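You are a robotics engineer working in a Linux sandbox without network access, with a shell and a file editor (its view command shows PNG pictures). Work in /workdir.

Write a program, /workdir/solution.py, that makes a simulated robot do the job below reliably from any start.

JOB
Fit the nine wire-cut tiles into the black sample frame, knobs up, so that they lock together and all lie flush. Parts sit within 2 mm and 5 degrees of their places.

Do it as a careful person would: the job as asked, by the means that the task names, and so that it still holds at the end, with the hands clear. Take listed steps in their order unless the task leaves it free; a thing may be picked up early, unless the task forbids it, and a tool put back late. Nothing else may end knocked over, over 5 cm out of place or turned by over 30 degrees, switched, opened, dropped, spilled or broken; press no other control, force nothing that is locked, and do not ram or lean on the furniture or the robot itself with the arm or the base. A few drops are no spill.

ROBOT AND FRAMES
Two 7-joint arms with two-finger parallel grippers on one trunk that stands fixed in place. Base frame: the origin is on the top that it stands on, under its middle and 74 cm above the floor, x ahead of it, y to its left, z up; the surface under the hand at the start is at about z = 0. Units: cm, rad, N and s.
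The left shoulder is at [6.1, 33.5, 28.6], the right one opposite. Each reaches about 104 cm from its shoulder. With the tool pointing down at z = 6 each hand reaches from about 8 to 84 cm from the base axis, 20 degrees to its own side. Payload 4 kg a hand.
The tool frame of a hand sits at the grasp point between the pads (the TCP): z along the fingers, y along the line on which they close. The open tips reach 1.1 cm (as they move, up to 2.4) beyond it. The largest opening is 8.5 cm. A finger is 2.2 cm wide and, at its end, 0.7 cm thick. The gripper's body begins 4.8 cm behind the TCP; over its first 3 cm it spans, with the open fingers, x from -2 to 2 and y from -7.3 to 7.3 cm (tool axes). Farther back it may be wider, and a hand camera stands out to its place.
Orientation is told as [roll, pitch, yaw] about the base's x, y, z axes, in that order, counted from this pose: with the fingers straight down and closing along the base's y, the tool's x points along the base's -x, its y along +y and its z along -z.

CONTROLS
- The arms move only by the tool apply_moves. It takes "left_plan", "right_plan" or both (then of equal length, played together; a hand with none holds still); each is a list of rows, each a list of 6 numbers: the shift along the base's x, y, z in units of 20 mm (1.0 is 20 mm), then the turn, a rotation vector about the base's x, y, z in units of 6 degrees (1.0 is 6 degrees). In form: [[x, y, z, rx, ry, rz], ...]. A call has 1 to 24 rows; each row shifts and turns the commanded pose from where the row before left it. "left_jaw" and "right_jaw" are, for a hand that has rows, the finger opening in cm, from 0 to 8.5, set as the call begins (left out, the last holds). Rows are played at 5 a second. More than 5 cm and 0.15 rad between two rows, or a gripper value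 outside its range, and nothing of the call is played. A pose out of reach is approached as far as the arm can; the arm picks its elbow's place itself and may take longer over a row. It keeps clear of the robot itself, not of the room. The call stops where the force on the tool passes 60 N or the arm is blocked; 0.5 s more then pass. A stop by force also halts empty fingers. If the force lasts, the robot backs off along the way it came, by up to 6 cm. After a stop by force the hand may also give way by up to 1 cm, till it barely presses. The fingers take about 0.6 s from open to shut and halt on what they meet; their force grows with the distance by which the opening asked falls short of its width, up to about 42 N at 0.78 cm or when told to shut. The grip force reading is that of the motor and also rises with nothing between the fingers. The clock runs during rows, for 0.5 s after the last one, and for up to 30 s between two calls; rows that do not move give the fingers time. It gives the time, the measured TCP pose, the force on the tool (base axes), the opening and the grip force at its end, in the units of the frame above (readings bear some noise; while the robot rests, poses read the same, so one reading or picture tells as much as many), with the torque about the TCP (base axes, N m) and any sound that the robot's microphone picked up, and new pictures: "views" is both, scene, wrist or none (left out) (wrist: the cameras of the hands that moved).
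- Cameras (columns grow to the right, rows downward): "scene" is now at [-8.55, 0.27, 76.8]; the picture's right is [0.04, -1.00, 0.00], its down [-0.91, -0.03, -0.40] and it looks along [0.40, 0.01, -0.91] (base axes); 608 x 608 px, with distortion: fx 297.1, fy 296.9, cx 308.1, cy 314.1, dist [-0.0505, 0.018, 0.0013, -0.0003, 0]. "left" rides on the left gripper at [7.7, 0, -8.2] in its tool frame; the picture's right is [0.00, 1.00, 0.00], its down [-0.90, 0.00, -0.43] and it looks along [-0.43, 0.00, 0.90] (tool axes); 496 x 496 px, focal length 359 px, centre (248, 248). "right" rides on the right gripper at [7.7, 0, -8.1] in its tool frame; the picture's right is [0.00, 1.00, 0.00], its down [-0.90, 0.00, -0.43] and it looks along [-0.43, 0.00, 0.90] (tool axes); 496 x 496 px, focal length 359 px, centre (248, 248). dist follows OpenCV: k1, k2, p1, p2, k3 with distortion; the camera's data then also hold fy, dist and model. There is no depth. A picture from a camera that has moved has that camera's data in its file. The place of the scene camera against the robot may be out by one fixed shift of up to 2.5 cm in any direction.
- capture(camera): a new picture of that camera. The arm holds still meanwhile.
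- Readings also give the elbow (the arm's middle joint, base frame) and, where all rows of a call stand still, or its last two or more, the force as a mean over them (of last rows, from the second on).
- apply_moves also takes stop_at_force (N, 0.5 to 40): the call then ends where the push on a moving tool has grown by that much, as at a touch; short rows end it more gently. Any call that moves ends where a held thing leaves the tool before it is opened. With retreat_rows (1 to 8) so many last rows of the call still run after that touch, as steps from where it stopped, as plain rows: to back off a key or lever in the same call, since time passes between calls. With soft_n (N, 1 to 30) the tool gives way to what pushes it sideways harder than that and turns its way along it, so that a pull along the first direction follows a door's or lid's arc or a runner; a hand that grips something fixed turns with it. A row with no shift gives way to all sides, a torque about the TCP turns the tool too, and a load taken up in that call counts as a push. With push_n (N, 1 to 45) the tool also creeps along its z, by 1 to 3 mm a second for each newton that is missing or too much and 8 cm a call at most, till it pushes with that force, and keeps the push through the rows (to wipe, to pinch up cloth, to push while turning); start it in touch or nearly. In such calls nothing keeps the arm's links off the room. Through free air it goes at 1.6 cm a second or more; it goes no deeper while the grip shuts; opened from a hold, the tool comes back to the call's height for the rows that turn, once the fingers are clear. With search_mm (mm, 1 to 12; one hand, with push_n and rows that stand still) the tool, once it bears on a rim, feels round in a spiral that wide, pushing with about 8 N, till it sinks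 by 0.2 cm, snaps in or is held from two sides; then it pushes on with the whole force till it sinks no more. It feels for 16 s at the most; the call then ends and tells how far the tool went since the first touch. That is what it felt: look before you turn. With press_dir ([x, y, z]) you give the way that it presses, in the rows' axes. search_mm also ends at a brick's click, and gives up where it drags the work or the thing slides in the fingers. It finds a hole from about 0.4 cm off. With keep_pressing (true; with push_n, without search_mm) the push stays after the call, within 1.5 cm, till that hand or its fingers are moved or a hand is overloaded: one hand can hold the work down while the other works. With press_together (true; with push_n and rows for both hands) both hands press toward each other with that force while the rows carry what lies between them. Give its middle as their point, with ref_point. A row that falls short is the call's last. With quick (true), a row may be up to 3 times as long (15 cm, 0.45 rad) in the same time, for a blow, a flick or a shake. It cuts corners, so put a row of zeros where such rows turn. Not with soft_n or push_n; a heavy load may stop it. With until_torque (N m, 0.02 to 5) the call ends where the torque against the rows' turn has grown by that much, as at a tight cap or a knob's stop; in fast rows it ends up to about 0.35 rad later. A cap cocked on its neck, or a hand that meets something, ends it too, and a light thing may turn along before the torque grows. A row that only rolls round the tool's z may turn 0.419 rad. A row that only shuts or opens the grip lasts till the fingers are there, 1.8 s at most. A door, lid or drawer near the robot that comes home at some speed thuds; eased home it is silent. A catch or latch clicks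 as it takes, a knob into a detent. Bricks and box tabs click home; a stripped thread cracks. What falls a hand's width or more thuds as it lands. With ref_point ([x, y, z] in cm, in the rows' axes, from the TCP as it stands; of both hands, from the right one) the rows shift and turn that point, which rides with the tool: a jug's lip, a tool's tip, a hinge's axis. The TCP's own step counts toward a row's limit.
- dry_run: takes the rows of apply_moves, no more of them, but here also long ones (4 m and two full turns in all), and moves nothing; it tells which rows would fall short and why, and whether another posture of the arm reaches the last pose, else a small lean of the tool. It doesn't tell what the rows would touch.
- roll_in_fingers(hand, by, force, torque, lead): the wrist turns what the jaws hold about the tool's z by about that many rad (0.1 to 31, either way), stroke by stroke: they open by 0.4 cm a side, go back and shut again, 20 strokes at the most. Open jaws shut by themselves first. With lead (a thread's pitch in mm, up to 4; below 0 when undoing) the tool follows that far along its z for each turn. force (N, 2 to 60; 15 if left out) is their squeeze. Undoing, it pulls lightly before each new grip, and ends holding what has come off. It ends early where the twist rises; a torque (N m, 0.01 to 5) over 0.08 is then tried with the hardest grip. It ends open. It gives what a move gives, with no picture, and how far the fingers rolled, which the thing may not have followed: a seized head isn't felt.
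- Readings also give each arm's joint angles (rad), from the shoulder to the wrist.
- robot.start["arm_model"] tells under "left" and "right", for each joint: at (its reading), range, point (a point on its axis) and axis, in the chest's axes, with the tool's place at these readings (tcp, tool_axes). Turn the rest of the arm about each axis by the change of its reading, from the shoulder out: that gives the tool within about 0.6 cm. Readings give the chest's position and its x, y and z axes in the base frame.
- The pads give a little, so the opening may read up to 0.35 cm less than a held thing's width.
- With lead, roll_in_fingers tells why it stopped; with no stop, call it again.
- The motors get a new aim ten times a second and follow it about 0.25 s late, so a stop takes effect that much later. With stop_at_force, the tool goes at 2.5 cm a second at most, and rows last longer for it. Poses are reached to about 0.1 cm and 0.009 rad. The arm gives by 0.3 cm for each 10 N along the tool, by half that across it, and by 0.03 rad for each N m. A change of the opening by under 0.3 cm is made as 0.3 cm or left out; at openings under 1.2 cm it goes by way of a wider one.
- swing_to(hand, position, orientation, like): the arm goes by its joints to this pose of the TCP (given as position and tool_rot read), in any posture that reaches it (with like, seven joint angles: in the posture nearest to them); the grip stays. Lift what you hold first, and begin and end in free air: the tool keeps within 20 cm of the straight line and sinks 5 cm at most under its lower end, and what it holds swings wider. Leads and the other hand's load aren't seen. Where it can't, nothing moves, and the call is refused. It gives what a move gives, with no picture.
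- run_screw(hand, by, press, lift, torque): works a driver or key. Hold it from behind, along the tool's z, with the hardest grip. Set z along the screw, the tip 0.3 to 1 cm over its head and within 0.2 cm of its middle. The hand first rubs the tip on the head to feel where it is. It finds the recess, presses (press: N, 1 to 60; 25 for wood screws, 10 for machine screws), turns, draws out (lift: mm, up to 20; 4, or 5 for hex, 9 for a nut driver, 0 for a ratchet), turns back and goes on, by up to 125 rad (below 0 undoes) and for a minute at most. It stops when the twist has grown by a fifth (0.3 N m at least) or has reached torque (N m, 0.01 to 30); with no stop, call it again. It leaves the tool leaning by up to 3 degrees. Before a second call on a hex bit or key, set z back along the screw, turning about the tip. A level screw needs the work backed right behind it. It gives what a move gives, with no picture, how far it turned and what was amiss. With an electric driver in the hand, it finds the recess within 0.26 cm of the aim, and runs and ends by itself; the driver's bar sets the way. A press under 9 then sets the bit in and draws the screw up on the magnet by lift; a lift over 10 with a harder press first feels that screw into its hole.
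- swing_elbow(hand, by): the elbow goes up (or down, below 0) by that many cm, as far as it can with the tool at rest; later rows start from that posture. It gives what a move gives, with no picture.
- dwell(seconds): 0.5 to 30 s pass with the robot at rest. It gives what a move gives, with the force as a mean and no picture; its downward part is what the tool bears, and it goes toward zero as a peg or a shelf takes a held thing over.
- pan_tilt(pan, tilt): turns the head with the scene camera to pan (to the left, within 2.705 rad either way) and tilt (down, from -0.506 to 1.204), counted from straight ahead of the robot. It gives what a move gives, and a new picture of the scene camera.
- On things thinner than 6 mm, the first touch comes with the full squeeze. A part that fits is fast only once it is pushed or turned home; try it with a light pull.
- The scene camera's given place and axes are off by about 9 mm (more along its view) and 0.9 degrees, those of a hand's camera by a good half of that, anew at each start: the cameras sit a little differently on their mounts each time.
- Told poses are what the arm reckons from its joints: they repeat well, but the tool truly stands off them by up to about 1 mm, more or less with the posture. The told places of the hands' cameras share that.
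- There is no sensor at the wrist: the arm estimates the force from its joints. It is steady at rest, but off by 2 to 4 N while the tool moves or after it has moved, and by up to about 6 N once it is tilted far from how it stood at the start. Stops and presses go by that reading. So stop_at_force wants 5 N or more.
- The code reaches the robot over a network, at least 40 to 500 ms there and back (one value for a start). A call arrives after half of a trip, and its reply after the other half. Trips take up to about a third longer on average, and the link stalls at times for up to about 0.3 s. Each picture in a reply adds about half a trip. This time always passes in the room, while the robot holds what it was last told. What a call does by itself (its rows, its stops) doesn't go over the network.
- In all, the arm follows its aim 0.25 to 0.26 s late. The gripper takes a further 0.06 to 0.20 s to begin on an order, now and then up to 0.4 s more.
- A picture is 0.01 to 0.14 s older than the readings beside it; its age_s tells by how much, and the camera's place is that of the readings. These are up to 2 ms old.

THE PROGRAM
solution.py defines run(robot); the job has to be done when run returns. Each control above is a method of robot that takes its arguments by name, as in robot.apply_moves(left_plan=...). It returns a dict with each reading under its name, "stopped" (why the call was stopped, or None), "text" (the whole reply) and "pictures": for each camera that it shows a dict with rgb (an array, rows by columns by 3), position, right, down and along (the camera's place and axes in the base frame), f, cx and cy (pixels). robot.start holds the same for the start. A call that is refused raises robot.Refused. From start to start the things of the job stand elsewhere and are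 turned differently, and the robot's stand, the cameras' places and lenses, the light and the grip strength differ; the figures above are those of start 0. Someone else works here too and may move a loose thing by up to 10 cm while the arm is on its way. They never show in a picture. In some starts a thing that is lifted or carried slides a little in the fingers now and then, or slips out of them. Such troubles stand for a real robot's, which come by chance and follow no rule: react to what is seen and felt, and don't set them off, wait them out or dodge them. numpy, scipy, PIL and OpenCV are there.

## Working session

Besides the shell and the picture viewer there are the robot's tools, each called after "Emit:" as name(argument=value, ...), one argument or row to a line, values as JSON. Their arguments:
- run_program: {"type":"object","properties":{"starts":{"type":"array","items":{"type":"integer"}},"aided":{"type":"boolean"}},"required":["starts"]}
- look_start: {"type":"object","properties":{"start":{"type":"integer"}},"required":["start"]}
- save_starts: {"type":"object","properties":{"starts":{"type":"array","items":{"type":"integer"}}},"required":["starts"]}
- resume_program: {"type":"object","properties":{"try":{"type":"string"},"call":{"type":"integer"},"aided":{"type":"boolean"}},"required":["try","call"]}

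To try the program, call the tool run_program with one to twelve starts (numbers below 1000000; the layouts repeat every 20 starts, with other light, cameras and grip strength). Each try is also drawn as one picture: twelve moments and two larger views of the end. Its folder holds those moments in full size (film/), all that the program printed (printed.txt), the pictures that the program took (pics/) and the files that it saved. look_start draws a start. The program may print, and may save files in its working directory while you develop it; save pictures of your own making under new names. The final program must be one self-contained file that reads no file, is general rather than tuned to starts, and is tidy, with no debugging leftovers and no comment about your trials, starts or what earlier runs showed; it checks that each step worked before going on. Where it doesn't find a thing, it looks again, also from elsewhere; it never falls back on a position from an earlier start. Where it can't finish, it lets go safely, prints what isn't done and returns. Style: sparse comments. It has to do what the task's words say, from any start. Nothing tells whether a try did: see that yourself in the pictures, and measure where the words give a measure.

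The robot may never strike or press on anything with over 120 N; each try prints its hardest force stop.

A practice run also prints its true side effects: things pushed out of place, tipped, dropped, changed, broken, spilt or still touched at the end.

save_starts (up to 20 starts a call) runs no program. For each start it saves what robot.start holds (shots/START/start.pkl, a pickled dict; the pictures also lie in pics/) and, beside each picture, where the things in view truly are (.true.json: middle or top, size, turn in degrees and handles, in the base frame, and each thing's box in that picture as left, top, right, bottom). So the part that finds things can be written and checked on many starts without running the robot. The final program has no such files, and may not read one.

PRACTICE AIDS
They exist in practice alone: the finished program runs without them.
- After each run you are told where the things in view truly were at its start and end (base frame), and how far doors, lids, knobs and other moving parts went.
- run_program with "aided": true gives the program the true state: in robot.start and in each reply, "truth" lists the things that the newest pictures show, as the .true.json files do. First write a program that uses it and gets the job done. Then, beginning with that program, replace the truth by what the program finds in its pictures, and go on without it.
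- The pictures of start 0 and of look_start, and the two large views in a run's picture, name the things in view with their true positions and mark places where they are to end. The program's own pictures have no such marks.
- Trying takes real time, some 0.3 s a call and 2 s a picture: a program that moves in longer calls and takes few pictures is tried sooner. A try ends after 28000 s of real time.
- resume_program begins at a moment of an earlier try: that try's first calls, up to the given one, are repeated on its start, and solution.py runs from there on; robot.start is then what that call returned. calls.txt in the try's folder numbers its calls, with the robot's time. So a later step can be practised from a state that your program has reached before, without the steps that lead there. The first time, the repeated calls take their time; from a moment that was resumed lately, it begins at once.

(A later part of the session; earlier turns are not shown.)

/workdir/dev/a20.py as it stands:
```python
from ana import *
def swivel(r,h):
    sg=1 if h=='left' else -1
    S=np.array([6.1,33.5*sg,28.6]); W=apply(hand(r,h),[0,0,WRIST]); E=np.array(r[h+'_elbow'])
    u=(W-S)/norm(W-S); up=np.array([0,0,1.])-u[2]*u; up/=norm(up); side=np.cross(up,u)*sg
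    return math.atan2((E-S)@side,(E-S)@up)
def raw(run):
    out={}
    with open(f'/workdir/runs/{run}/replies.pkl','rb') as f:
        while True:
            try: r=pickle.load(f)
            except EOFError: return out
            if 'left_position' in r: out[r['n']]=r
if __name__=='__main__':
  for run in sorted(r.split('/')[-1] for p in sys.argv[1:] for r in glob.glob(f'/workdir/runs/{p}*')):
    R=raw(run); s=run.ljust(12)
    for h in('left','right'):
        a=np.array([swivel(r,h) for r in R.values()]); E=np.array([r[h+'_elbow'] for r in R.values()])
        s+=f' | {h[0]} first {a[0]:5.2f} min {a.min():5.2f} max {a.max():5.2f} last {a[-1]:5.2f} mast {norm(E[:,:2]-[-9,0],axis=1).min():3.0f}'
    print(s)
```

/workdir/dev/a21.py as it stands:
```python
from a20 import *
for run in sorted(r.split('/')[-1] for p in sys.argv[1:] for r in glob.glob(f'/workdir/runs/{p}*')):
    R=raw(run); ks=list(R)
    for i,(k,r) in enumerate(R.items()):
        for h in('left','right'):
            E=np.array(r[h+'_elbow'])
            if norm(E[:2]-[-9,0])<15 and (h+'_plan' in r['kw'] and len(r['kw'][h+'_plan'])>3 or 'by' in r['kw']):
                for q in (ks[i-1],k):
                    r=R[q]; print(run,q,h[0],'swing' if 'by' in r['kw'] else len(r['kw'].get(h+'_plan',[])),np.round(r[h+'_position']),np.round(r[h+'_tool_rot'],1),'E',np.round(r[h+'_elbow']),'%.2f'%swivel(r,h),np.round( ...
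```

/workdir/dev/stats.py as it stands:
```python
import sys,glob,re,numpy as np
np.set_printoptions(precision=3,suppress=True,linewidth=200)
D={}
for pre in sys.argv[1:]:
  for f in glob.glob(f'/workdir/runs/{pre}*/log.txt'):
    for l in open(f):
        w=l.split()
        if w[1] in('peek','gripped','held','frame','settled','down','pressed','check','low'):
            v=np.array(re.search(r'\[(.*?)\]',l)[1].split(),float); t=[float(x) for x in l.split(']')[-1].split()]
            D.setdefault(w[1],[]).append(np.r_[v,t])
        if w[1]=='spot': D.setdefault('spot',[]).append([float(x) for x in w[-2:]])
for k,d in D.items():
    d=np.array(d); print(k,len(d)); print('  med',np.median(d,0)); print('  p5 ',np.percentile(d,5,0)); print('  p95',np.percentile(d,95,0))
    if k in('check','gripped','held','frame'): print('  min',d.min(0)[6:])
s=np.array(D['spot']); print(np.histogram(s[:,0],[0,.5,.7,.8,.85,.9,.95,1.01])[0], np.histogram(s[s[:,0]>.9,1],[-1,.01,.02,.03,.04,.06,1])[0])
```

Emit:
run_program(
  starts=[100,101,102,103,104,105,106,107,108,109,110,111],
)

```text
start 100: the program ran to its end; ended at 534 s after 322 calls; force stops 0; side effects: none; picture: runs/018_start100/film.png
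truly, at the start (base frame, cm): steel tile middle [51.8, -10.7, 1.4], turned -156.0 degrees; brass tile middle [37.4, 32.7, 1.4], turned 33.0 degrees; steel tile middle [28.7, -19.3, 1.4], turned -179.0 degrees; brass tile middle [46.4, 26.6, 1.4], turned -19.0 degrees; copper tile middle [19.1, -9.2, 1.4], turned -87.0 degrees; brass tile middle [57.0, 15.2, 1.4], turned -95.0 degrees; steel tile middle [49.6, -20.3, 1.4], turned -128.0 degrees; brass tile middle [57.2, -1.6, 1.4], turned -155.0 degrees; steel tile middle [26.1, 24.6, 1.4], turned -125.0 degrees
truly, at the end (base frame, cm): steel tile middle [29.7, 2.1, 2.2], turned -90.0 degrees; brass tile middle [34.2, 2.4, 2.2], turned -90.0 degrees; steel tile middle [38.6, 2.7, 2.2], turned -90.0 degrees; brass tile middle [30.5, -2.0, 2.2], turned -91.0 degrees; copper tile middle [34.5, -2.0, 2.2], turned -90.0 degrees; brass tile middle [38.5, -1.7, 2.2], turned -91.0 degrees; steel tile middle [30.5, -6.0, 2.2], turned -91.0 degrees; brass tile middle [34.8, -6.8, 2.2], turned -90.0 degrees; steel tile middle [39.2, -6.0, 2.2], turned -91.0 degrees
All nine tiles lie flush in the frame.

start 101: the program ran to its end; ended at 442 s after 263 calls; force stops 0; side effects: none; picture: runs/018_start101/film.png
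truly, at the start (base frame, cm): steel tile middle [49.6, 19.1, 1.4], turned -171.0 degrees; brass tile middle [20.9, 9.6, 1.4], turned 111.0 degrees; steel tile middle [18.7, -15.2, 1.4], turned -53.0 degrees; brass tile middle [14.2, 25.3, 1.4], turned -38.0 degrees; copper tile middle [19.8, -2.8, 1.4], turned -9.0 degrees; brass tile middle [54.5, 27.9, 1.4], turned 55.0 degrees; steel tile middle [41.2, -11.4, 1.4], turned -149.0 degrees; brass tile middle [41.5, 35.9, 1.4], turned -24.0 degrees; steel tile middle [52.5, 5.5, 1.4], turned -125.0 degrees
truly, at the end (base frame, cm): steel tile middle [29.7, 17.1, 2.2], turned -90.0 degrees; brass tile middle [34.1, 17.4, 2.2], turned -90.0 degrees; steel tile middle [38.6, 17.8, 2.2], turned -90.0 degrees; brass tile middle [30.5, 13.0, 2.2], turned -90.0 degrees; copper tile middle [34.5, 13.1, 2.2], turned -90.0 degrees; brass tile middle [38.5, 13.4, 2.2], turned -90.0 degrees; steel tile middle [30.5, 9.0, 2.2], turned -90.0 degrees; brass tile middle [34.9, 8.2, 2.2], turned -91.0 degrees; steel tile middle [39.3, 9.0, 2.2], turned -90.0 degrees
All nine tiles lie flush in the frame.

start 102: the program ran to its end; ended at 648 s after 321 calls; force stops 0; side effects: none; picture: runs/018_start102/film.png
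truly, at the start (base frame, cm): steel tile middle [43.3, -7.4, 1.4], turned -161.0 degrees; brass tile middle [10.6, -10.8, 1.4], turned 119.0 degrees; steel tile middle [58.4, -15.0, 1.4], turned 155.0 degrees; brass tile middle [32.5, 25.0, 1.4], turned 77.0 degrees; copper tile middle [62.5, 6.2, 1.4], turned -135.0 degrees; brass tile middle [17.0, 2.4, 1.4], turned -53.0 degrees; steel tile middle [43.2, 20.0, 1.4], turned -10.0 degrees; brass tile middle [19.5, 13.3, 1.4], turned 32.0 degrees; steel tile middle [30.0, -11.3, 1.4], turned 64.0 degrees
truly, at the end (base frame, cm): steel tile middle [27.9, -0.3, 2.2], turned 0.0 degrees; brass tile middle [27.6, 4.1, 2.2], turned 0.0 degrees; steel tile middle [27.3, 8.6, 2.2], turned -1.0 degrees; brass tile middle [32.0, 0.5, 2.2], turned 0.0 degrees; copper tile middle [31.9, 4.5, 2.2], turned 0.0 degrees; brass tile middle [31.7, 8.5, 2.2], turned -1.0 degrees; steel tile middle [36.0, 0.5, 2.2], turned 0.0 degrees; brass tile middle [36.8, 4.8, 2.2], turned -1.0 degrees; steel tile middle [36.0, 9.3, 2.2], turned 0.0 degrees
All nine tiles lie flush in the frame.

start 103: the program ran to its end; ended at 423 s after 244 calls; force stops 0; side effects: none; picture: runs/018_start103/film.png
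truly, at the start (base frame, cm): steel tile middle [51.0, -5.4, 1.4], turned -45.0 degrees; brass tile middle [20.7, 31.8, 1.4], turned 5.0 degrees; steel tile middle [14.8, -17.6, 1.4], turned -49.0 degrees; brass tile middle [28.2, 22.3, 1.4], turned -11.0 degrees; copper tile middle [27.1, -21.8, 1.4], turned 2.0 degrees; brass tile middle [49.5, 12.6, 1.4], turned -24.0 degrees; steel tile middle [25.7, -11.9, 1.4], turned 52.0 degrees; brass tile middle [32.7, 32.5, 1.4], turned 34.0 degrees; steel tile middle [19.2, 8.2, 1.4], turned 165.0 degrees
truly, at the end (base frame, cm): steel tile middle [29.7, 7.1, 2.2], turned -90.0 degrees; brass tile middle [34.1, 7.4, 2.2], turned -90.0 degrees; steel tile middle [38.5, 7.8, 2.2], turned -90.0 degrees; brass tile middle [30.5, 3.0, 2.2], turned -89.0 degrees; copper tile middle [34.5, 3.1, 2.2], turned -89.0 degrees; brass tile middle [38.5, 3.3, 2.2], turned -90.0 degrees; steel tile middle [30.5, -1.1, 2.2], turned -90.0 degrees; brass tile middle [34.8, -1.8, 2.2], turned -90.0 degrees; steel tile middle [39.2, -1.0, 2.2], turned -90.0 degrees
All nine tiles lie flush in the frame.

start 104: the program ran to its end; ended at 461 s after 240 calls; force stops 0; side effects: none; picture: runs/018_start104/film.png
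truly, at the start (base frame, cm): steel tile middle [51.9, 6.5, 1.4], turned 128.0 degrees; brass tile middle [38.4, 19.4, 1.4], turned -137.0 degrees; steel tile middle [22.9, -14.7, 1.4], turned 29.0 degrees; brass tile middle [20.3, 24.0, 1.4], turned 46.0 degrees; copper tile middle [13.5, -22.9, 1.4], turned 116.0 degrees; brass tile middle [13.8, 2.7, 1.4], turned -57.0 degrees; steel tile middle [33.5, -19.3, 1.4], turned -166.0 degrees; brass tile middle [35.5, 32.9, 1.4], turned 114.0 degrees; steel tile middle [33.5, -10.6, 1.4], turned -36.0 degrees
truly, at the end (base frame, cm): steel tile middle [29.7, 7.0, 2.2], turned -90.0 degrees; brass tile middle [34.1, 7.4, 2.2], turned -90.0 degrees; steel tile middle [38.5, 7.7, 2.2], turned -90.0 degrees; brass tile middle [30.4, 3.0, 2.2], turned -90.0 degrees; copper tile middle [34.5, 3.1, 2.2], turned -90.0 degrees; brass tile middle [38.5, 3.3, 2.2], turned -90.0 degrees; steel tile middle [30.5, -1.0, 2.2], turned -90.0 degrees; brass tile middle [34.9, -1.8, 2.2], turned -90.0 degrees; steel tile middle [39.2, -1.0, 2.2], turned -90.0 degrees
All nine tiles lie flush in the frame.

start 105: the program ran to its end; ended at 491 s after 259 calls; force stops 0; side effects: none; picture: runs/018_start105/film.png
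truly, at the start (base frame, cm): steel tile middle [52.7, -10.3, 1.4], turned 124.0 degrees; brass tile middle [21.1, 9.3, 1.4], turned 120.0 degrees; steel tile middle [17.8, -10.3, 1.4], turned 157.0 degrees; brass tile middle [47.4, 25.3, 1.4], turned -63.0 degrees; copper tile middle [45.2, -25.2, 1.4], turned 106.0 degrees; brass tile middle [52.0, 4.2, 1.4], turned 76.0 degrees; steel tile middle [30.0, -35.9, 1.4], turned 20.0 degrees; brass tile middle [30.9, 12.6, 1.4], turned 23.0 degrees; steel tile middle [43.3, 11.7, 1.4], turned -28.0 degrees
truly, at the end (base frame, cm): steel tile middle [29.7, -3.0, 2.2], turned -90.0 degrees; brass tile middle [34.2, -2.6, 2.2], turned -90.0 degrees; steel tile middle [38.6, -2.3, 2.2], turned -90.0 degrees; brass tile middle [30.5, -7.0, 2.2], turned -90.0 degrees; copper tile middle [34.5, -7.0, 2.2], turned -90.0 degrees; brass tile middle [38.5, -6.7, 2.2], turned -90.0 degrees; steel tile middle [30.5, -11.0, 2.2], turned -90.0 degrees; brass tile middle [34.9, -11.8, 2.2], turned -90.0 degrees; steel tile middle [39.3, -11.0, 2.2], turned -90.0 degrees
All nine tiles lie flush in the frame.

start 106: the program ran to its end; ended at 477 s after 289 calls; force stops 0; side effects: none; picture: runs/018_start106/film.png
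truly, at the start (base frame, cm): steel tile middle [41.7, 21.8, 1.4], turned 41.0 degrees; brass tile middle [30.4, 29.5, 1.4], turned 72.0 degrees; steel tile middle [44.0, -4.4, 1.4], turned 65.0 degrees; brass tile middle [22.4, 45.4, 1.4], turned -35.0 degrees; copper tile middle [17.3, -15.9, 1.4], turned 48.0 degrees; brass tile middle [10.0, -4.9, 1.4], turned -30.0 degrees; steel tile middle [22.7, -2.6, 1.4], turned 25.0 degrees; brass tile middle [8.7, 12.9, 1.4], turned -14.0 degrees; steel tile middle [41.0, 5.6, 1.4], turned 179.0 degrees; wire carton middle [53.0, 60.0, 2.3], turned -96.0 degrees; leaflet middle [80.1, -25.0, 13.3], turned 90.0 degrees
truly, at the end (base frame, cm): steel tile middle [19.7, 17.0, 2.2], turned -90.0 degrees; brass tile middle [24.1, 17.3, 2.2], turned -90.0 degrees; steel tile middle [28.6, 17.7, 2.2], turned -90.0 degrees; brass tile middle [20.4, 12.9, 2.2], turned -90.0 degrees; copper tile middle [24.5, 13.0, 2.2], turned -90.0 degrees; brass tile middle [28.5, 13.3, 2.2], turned -90.0 degrees; steel tile middle [20.5, 8.9, 2.2], turned -90.0 degrees; brass tile middle [24.8, 8.2, 2.2], turned -90.0 degrees; steel tile middle [29.2, 9.0, 2.2], turned -90.0 degrees
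All nine tiles lie flush in the frame.

start 107: the program ran to its end; ended at 460 s after 274 calls; force stops 0; side effects: none; picture: runs/018_start107/film.png
truly, at the start (base frame, cm): steel tile middle [26.2, -24.1, 1.4], turned -4.0 degrees; brass tile middle [32.9, 32.6, 1.4], turned -37.0 degrees; steel tile middle [17.5, -36.6, 1.4], turned -51.0 degrees; brass tile middle [47.6, 10.8, 1.4], turned -12.0 degrees; copper tile middle [39.0, -31.6, 1.4], turned -116.0 degrees; brass tile middle [12.9, 12.8, 1.4], turned -107.0 degrees; steel tile middle [12.5, -13.0, 1.4], turned -105.0 degrees; brass tile middle [45.9, 21.7, 1.4], turned 23.0 degrees; steel tile middle [11.2, 24.3, 1.4], turned 105.0 degrees
truly, at the end (base frame, cm): steel tile middle [19.7, 2.1, 2.2], turned -90.0 degrees; brass tile middle [24.1, 2.4, 2.2], turned -90.0 degrees; steel tile middle [28.6, 2.7, 2.2], turned -90.0 degrees; brass tile middle [20.4, -1.9, 2.2], turned -90.0 degrees; copper tile middle [24.5, -2.0, 2.2], turned -91.0 degrees; brass tile middle [28.5, -1.7, 2.2], turned -90.0 degrees; steel tile middle [20.5, -5.9, 2.2], turned -90.0 degrees; brass tile middle [24.8, -6.8, 2.2], turned -91.0 degrees; steel tile middle [29.3, -6.0, 2.2], turned -90.0 degrees; wire carton middle [53.0, 45.0, 2.3], turned -96.0 degrees
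All nine tiles lie flush in the frame.

start 108: the program ran to its end; ended at 465 s after 264 calls; force stops 0; side effects: none; picture: runs/018_start108/film.png
truly, at the start (base frame, cm): steel tile middle [6.8, 15.3, 1.4], turned 25.0 degrees; brass tile middle [58.3, 16.9, 1.4], turned 106.0 degrees; steel tile middle [19.0, -16.9, 1.4], turned -179.0 degrees; brass tile middle [55.5, -29.2, 1.4], turned 164.0 degrees; copper tile middle [24.3, -6.5, 1.4], turned 78.0 degrees; brass tile middle [50.6, 7.9, 1.4], turned 54.0 degrees; steel tile middle [39.3, 10.8, 1.4], turned 83.0 degrees; brass tile middle [52.8, -13.8, 1.4], turned 96.0 degrees; steel tile middle [35.8, -22.5, 1.4], turned 117.0 degrees
truly, at the end (base frame, cm): steel tile middle [42.0, 0.3, 2.2], turned 180.0 degrees; brass tile middle [42.3, -4.1, 2.2], turned 180.0 degrees; steel tile middle [42.7, -8.5, 2.2], turned -180.0 degrees; brass tile middle [38.0, -0.4, 2.2], turned 180.0 degrees; copper tile middle [38.0, -4.5, 2.2], turned 180.0 degrees; brass tile middle [38.3, -8.6, 2.2], turned -180.0 degrees; steel tile middle [34.0, -0.5, 2.2], turned -180.0 degrees; brass tile middle [33.2, -4.9, 2.2], turned 180.0 degrees; steel tile middle [34.0, -9.3, 2.2], turned -180.0 degrees
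All nine tiles lie flush in the frame.

start 109: the program ran to its end; ended at 462 s after 266 calls; force stops 0; side effects: none; picture: runs/018_start109/film.png
truly, at the start (base frame, cm): steel tile middle [52.7, -34.3, 1.4], turned -19.0 degrees; brass tile middle [44.6, 20.6, 1.4], turned 148.0 degrees; steel tile middle [22.4, -32.8, 1.4], turned -86.0 degrees; brass tile middle [17.6, -3.8, 1.4], turned 13.0 degrees; copper tile middle [32.7, -28.2, 1.4], turned 157.0 degrees; brass tile middle [26.0, 16.2, 1.4], turned -165.0 degrees; steel tile middle [56.2, -2.6, 1.4], turned 65.0 degrees; brass tile middle [51.4, 8.4, 1.4], turned 125.0 degrees; steel tile middle [34.0, 36.0, 1.4], turned 34.0 degrees
truly, at the end (base frame, cm): steel tile middle [29.7, 2.0, 2.2], turned -90.0 degrees; brass tile middle [34.1, 2.4, 2.2], turned -90.0 degrees; steel tile middle [38.5, 2.7, 2.2], turned -90.0 degrees; brass tile middle [30.5, -2.0, 2.2], turned -90.0 degrees; copper tile middle [34.5, -1.9, 2.2], turned -90.0 degrees; brass tile middle [38.5, -1.7, 2.2], turned -90.0 degrees; steel tile middle [30.5, -6.0, 2.2], turned -90.0 degrees; brass tile middle [34.8, -6.8, 2.2], turned -90.0 degrees; steel tile middle [39.2, -6.0, 2.2], turned -90.0 degrees
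All nine tiles lie flush in the frame.

start 110: the program ran to its end; ended at 660 s after 357 calls; force stops 0; side effects: none; picture: runs/018_start110/film.png
truly, at the start (base frame, cm): steel tile middle [44.0, -43.5, 1.4], turned 55.0 degrees; brass tile middle [17.4, -6.3, 1.4], turned -130.0 degrees; steel tile middle [52.6, -11.9, 1.4], turned 170.0 degrees; brass tile middle [35.1, 26.8, 1.4], turned -176.0 degrees; copper tile middle [35.2, -29.6, 1.4], turned -34.0 degrees; brass tile middle [32.2, 14.9, 1.4], turned -4.0 degrees; steel tile middle [17.1, -32.7, 1.4], turned -65.0 degrees; brass tile middle [43.8, 25.1, 1.4], turned -45.0 degrees; steel tile middle [58.6, 8.1, 1.4], turned -112.0 degrees
truly, at the end (base frame, cm): steel tile middle [29.7, -3.0, 2.2], turned -90.0 degrees; brass tile middle [34.1, -2.7, 2.2], turned -90.0 degrees; steel tile middle [38.5, -2.3, 2.2], turned -90.0 degrees; brass tile middle [30.5, -7.0, 2.2], turned -90.0 degrees; copper tile middle [34.5, -7.0, 2.2], turned -90.0 degrees; brass tile middle [38.5, -6.7, 2.2], turned -89.0 degrees; steel tile middle [30.5, -11.1, 2.2], turned -90.0 degrees; brass tile middle [34.9, -11.8, 2.2], turned -90.0 degrees; steel tile middle [39.3, -11.0, 2.2], turned -90.0 degrees
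All nine tiles lie flush in the frame.

start 111: the program ran to its end; ended at 545 s after 294 calls; force stops 0; side effects: none; picture: runs/018_start111/film.png
truly, at the start (base frame, cm): steel tile middle [24.4, -9.9, 1.4], turned -134.0 degrees; brass tile middle [12.1, 22.0, 1.4], turned 8.0 degrees; steel tile middle [33.9, -11.0, 1.4], turned -158.0 degrees; brass tile middle [35.5, 29.8, 1.4], turned 60.0 degrees; copper tile middle [24.6, -22.3, 1.4], turned 84.0 degrees; brass tile middle [57.2, 39.9, 1.4], turned 79.0 degrees; steel tile middle [43.7, -9.2, 1.4], turned -19.0 degrees; brass tile middle [51.4, 13.5, 1.4], turned 82.0 degrees; steel tile middle [25.6, 27.5, 1.4], turned -77.0 degrees
truly, at the end (base frame, cm): steel tile middle [29.7, 12.0, 2.2], turned -90.0 degrees; brass tile middle [34.1, 12.4, 2.2], turned -90.0 degrees; steel tile middle [38.6, 12.7, 2.2], turned -90.0 degrees; brass tile middle [30.4, 8.0, 2.2], turned -90.0 degrees; copper tile middle [34.5, 8.0, 2.2], turned -90.0 degrees; brass tile middle [38.6, 8.3, 2.2], turned -90.0 degrees; steel tile middle [30.5, 3.9, 2.2], turned -90.0 degrees; brass tile middle [34.8, 3.2, 2.2], turned -90.0 degrees; steel tile middle [39.3, 4.0, 2.2], turned -90.0 degrees
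All nine tiles lie flush in the frame.
```

```bash
cd /workdir; ls runs | tail -15; grep -E "leant|hardest|locate|failed|left the|blocked|NOGATE|False" runs/018*/log.txt | cut -c1-200 | head -60; python3 dev/stats.py 018; cd dev; python3 a20.py 018 | tail -15; python3 a21.py 018 | tail -15
```

```text
017_start39
017_start46
017_start47
018_start100
018_start101
018_start102
018_start103
018_start104
018_start105
018_start106
018_start107
018_start108
018_start109
018_start110
018_start111
runs/018_start100/log.txt:#92 pick failed None 0.00
runs/018_start101/log.txt:#124    ! apply_moves stopped in row 7 (left hand): the held thing left the tool
runs/018_start101/log.txt:#210    ! apply_moves stopped in row 7 (left hand): the held thing left the tool
runs/018_start102/log.txt:#97    ! apply_moves stopped in row 7 (right hand): the held thing left the tool
runs/018_start102/log.txt:#190    ! apply_moves stopped in row 3 (left hand): the held thing left the tool
runs/018_start102/log.txt:#224    ! apply_moves stopped in row 8 (left hand): the held thing left the tool
runs/018_start102/log.txt:#274    ! apply_moves stopped in row 7 (left hand): the held thing left the tool
runs/018_start106/log.txt:#80    ! apply_moves stopped in row 4 (left hand): the held thing left the tool
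runs/018_start106/log.txt:#162 plan (-1, 0) left 0 0 True -1.74 2.28 gate [-4.410 -0.000] 1.25 NOGATE
runs/018_start106/log.txt:#228 plan (-1, -1) left 1 0.17 True -0.63 -2.46 gate [-4.410 -4.410] 2.03 NOGATE
runs/018_start110/log.txt:#124 locate (0, 1) 0.81 [38.837 -7.264 0.865 0.025]
runs/018_start110/log.txt:#125 plan (0, 1) left 3 0 True 0.89 0.89 gate [0.000 4.410] 0.00 NOGATE
runs/018_start110/log.txt:#209    ! apply_moves stopped in row 7 (left hand): the held thing left the tool
runs/018_start110/log.txt:#279    ! apply_moves stopped in row 4 (right hand): the held thing left the tool
runs/018_start111/log.txt:#178    ! apply_moves stopped in row 7 (left hand): the held thing left the tool
runs/018_start111/log.txt:#204    ! apply_moves stopped in row 7 (left hand): the held thing left the tool
low 72
  med [ 0.004  0.    -0.065 -0.002  0.     0.     0.855]
  p5  [-0.084 -0.067 -0.149 -0.013 -0.006 -0.004  0.756]
  p95 [ 0.078  0.108 -0.003  0.006  0.008  0.008  0.97 ]
spot 248
  med [0.99 0.1 ]
  p5  [0.373 0.004]
  p95 [1.   0.15]
peek 127
  med [-0.007 -0.023 -0.028  0.     0.     0.     0.99   0.13 ]
  p5  [-0.151 -0.165 -0.104 -0.002 -0.002 -0.01   0.95   0.063]
  p95 [0.13  0.117 0.045 0.002 0.003 0.007 1.    0.16 ]
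gripped 120
  med [ 0.002  0.004  0.013  0.001  0.    -0.001  0.92 ]
  p5  [-0.081 -0.079 -0.084 -0.004 -0.005 -0.007  0.81 ]
  p95 [0.08  0.098 0.103 0.006 0.006 0.005 0.98 ]
  min [0.73]
held 145
  med [-0.005 -0.003  0.014  0.     0.002  0.     0.91 ]
  p5  [-0.054 -0.039 -0.01  -0.001 -0.003 -0.005  0.832]
  p95 [0.035 0.043 0.114 0.002 0.028 0.006 0.96 ]
  min [0.77]
frame 471
  med [-0.017 -0.018 -0.004  0.001  0.     0.     0.9  ]
  p5  [-0.142 -0.158 -0.032 -0.003 -0.004 -0.006  0.69 ]
  p95 [0.071 0.048 0.026 0.004 0.004 0.008 0.99 ]
  min [0.38]
settled 145
  med [0.018 0.004 1.443 0.    0.    0.   ]
  p5  [-0.055 -0.046  1.247 -0.005 -0.004 -0.005]
  p95 [0.762 0.049 1.513 0.006 0.005 0.005]
down 145
  med [ 0.013 -0.001  0.005  0.     0.     0.   ]
  p5  [-0.064 -0.059 -0.083 -0.004 -0.004 -0.005]
  p95 [0.372 0.06  1.079 0.006 0.005 0.005]
pressed 124
  med [ 0.001 -0.002 -0.043  0.     0.001  0.   ]
  p5  [-0.069 -0.079 -0.124 -0.004 -0.007 -0.006]
  p95 [0.148 0.061 0.915 0.005 0.006 0.005]
check 326
  med [0.019 0.003 0.    0.    0.    0.001 1.    0.99 ]
  p5  [-0.061 -0.038 -0.001 -0.001 -0.001 -0.006  0.88   0.87 ]
  p95 [0.094 0.054 0.002 0.001 0.001 0.008 1.    1.   ]
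  min [0.46 0.61]
[ 26  33   4   2   4   2 177] [  0   0   0   0   2 177]
018_start100 | l first  0.22 min -0.13 max  0.70 last -0.00 mast  29 | r first  0.89 min -0.58 max  0.89 last  0.31 mast  17
018_start101 | l first  0.16 min -0.58 max  0.81 last  0.04 mast  21 | r first  0.55 min -0.26 max  0.85 last -0.03 mast  30
018_start102 | l first  0.15 min -0.18 max  0.90 last  0.15 mast  21 | r first  0.54 min -0.34 max  1.10 last  0.04 mast  27
018_start103 | l first  0.06 min -0.27 max  0.87 last  0.06 mast  23 | r first -0.48 min -0.48 max  0.57 last  0.55 mast  24
018_start104 | l first  0.26 min -0.32 max  0.58 last -0.02 mast  17 | r first  0.91 min -0.52 max  0.91 last  0.22 mast  21
018_start105 | l first  0.26 min -0.17 max  0.46 last  0.06 mast  27 | r first -0.37 min -0.49 max  0.63 last  0.22 mast  19
018_start106 | l first  0.67 min -0.73 max  0.67 last -0.21 mast  11 | r first  0.30 min -0.27 max  0.74 last -0.01 mast  26
018_start107 | l first  0.24 min -0.28 max  0.50 last  0.02 mast  26 | r first -0.25 min -0.47 max  0.36 last -0.07 mast  14
018_start108 | l first  0.30 min -0.58 max  0.63 last  0.44 mast  14 | r first  0.90 min -0.79 max  0.90 last -0.30 mast   8
018_start109 | l first  0.32 min -0.16 max  0.76 last -0.03 mast  26 | r first  0.86 min -0.56 max  0.86 last  0.24 mast  19
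018_start110 | l first -0.00 min -0.44 max  0.62 last  0.09 mast  20 | r first -0.39 min -0.52 max  0.67 last  0.67 mast  23
018_start111 | l first  0.23 min -0.03 max  0.80 last  0.13 mast  25 | r first  0.58 min -0.72 max  0.58 last  0.32 mast  17
018_start108 79 l 7 [25. -6.  8.] [0.  0.  1.9] E [ 4.  5. 60.] -0.51 [-1.6 -0.7 -2.4  1.9 -0.7  0.9  0.8]
018_start108 80 l swing [25. -6.  8.] [0.  0.  1.9] E [10.  9. 63.] -0.27 [-1.8 -0.6 -2.7  1.9 -0.4  0.7  0.5]
018_start108 81 l 9 [25. -5.  8.] [-0.  -0.   3.1] E [ 4.  5. 60.] -0.51 [-1.6 -0.7 -2.4  1.9 -0.7  0.8 -0.4]
018_start108 120 l 7 [24.  2.  8.] [-0.   0.   1.7] E [ 8. 11. 65.] -0.30 [-1.7 -0.5 -2.6  2.1 -0.5  0.6  0.9]
018_start108 121 l 7 [ 24. -12.   8.] [-0.  -0.   2.2] E [ 5.  4. 59.] -0.46 [-1.6 -0.8 -2.5  1.7 -0.6  0.9  0.3]
018_start108 237 r 7 [21.  6. 11.] [ 0.  -0.1 -0.4] E [  5. -10.  64.] -0.28 [-1.6 -0.6 -2.7  1.9 -0.3  0.8  1.8]
018_start108 238 r 7 [ 9. 13. 11.] [-0.  -0.   0.3] E [-1. -9. 62.] -0.33 [-1.4 -0.6 -2.6  1.7 -0.4  0.9  2.3]
018_start108 238 r 7 [ 9. 13. 11.] [-0.  -0.   0.3] E [-1. -9. 62.] -0.33 [-1.4 -0.6 -2.6  1.7 -0.4  0.9  2.3]
018_start108 239 r 5 [ 6. 15.  9.] [0.  0.  0.4] E [-3. -7. 60.] -0.34 [-1.3 -0.7 -2.6  1.7 -0.4  0.9  2.4]
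018_start108 239 r 5 [ 6. 15.  9.] [0.  0.  0.4] E [-3. -7. 60.] -0.34 [-1.3 -0.7 -2.6  1.7 -0.4  0.9  2.4]
018_start108 240 r 6 [ 6. 15.  4.] [0.  0.  0.4] E [-2. -4. 58.] -0.33 [-1.3 -0.8 -2.7  1.7 -0.5  0.8  2.5]
018_start108 242 r 2 [ 6. 15.  4.] [-0.   0.   0.4] E [-2. -4. 58.] -0.33 [-1.3 -0.8 -2.7  1.7 -0.5  0.8  2.5]
018_start108 243 r 7 [ 9. 14.  8.] [-0.   0.   0.2] E [-2. -6. 60.] -0.40 [-1.3 -0.7 -2.6  1.7 -0.5  0.9  2.3]
018_start108 243 r 7 [ 9. 14.  8.] [-0.   0.   0.2] E [-2. -6. 60.] -0.40 [-1.3 -0.7 -2.6  1.7 -0.5  0.9  2.3]
018_start108 244 r 7 [15. 11.  8.] [-0.   0.  -0.5] E [-1. -5. 59.] -0.49 [-1.4 -0.7 -2.4  1.8 -0.6  0.9  1.9]
```

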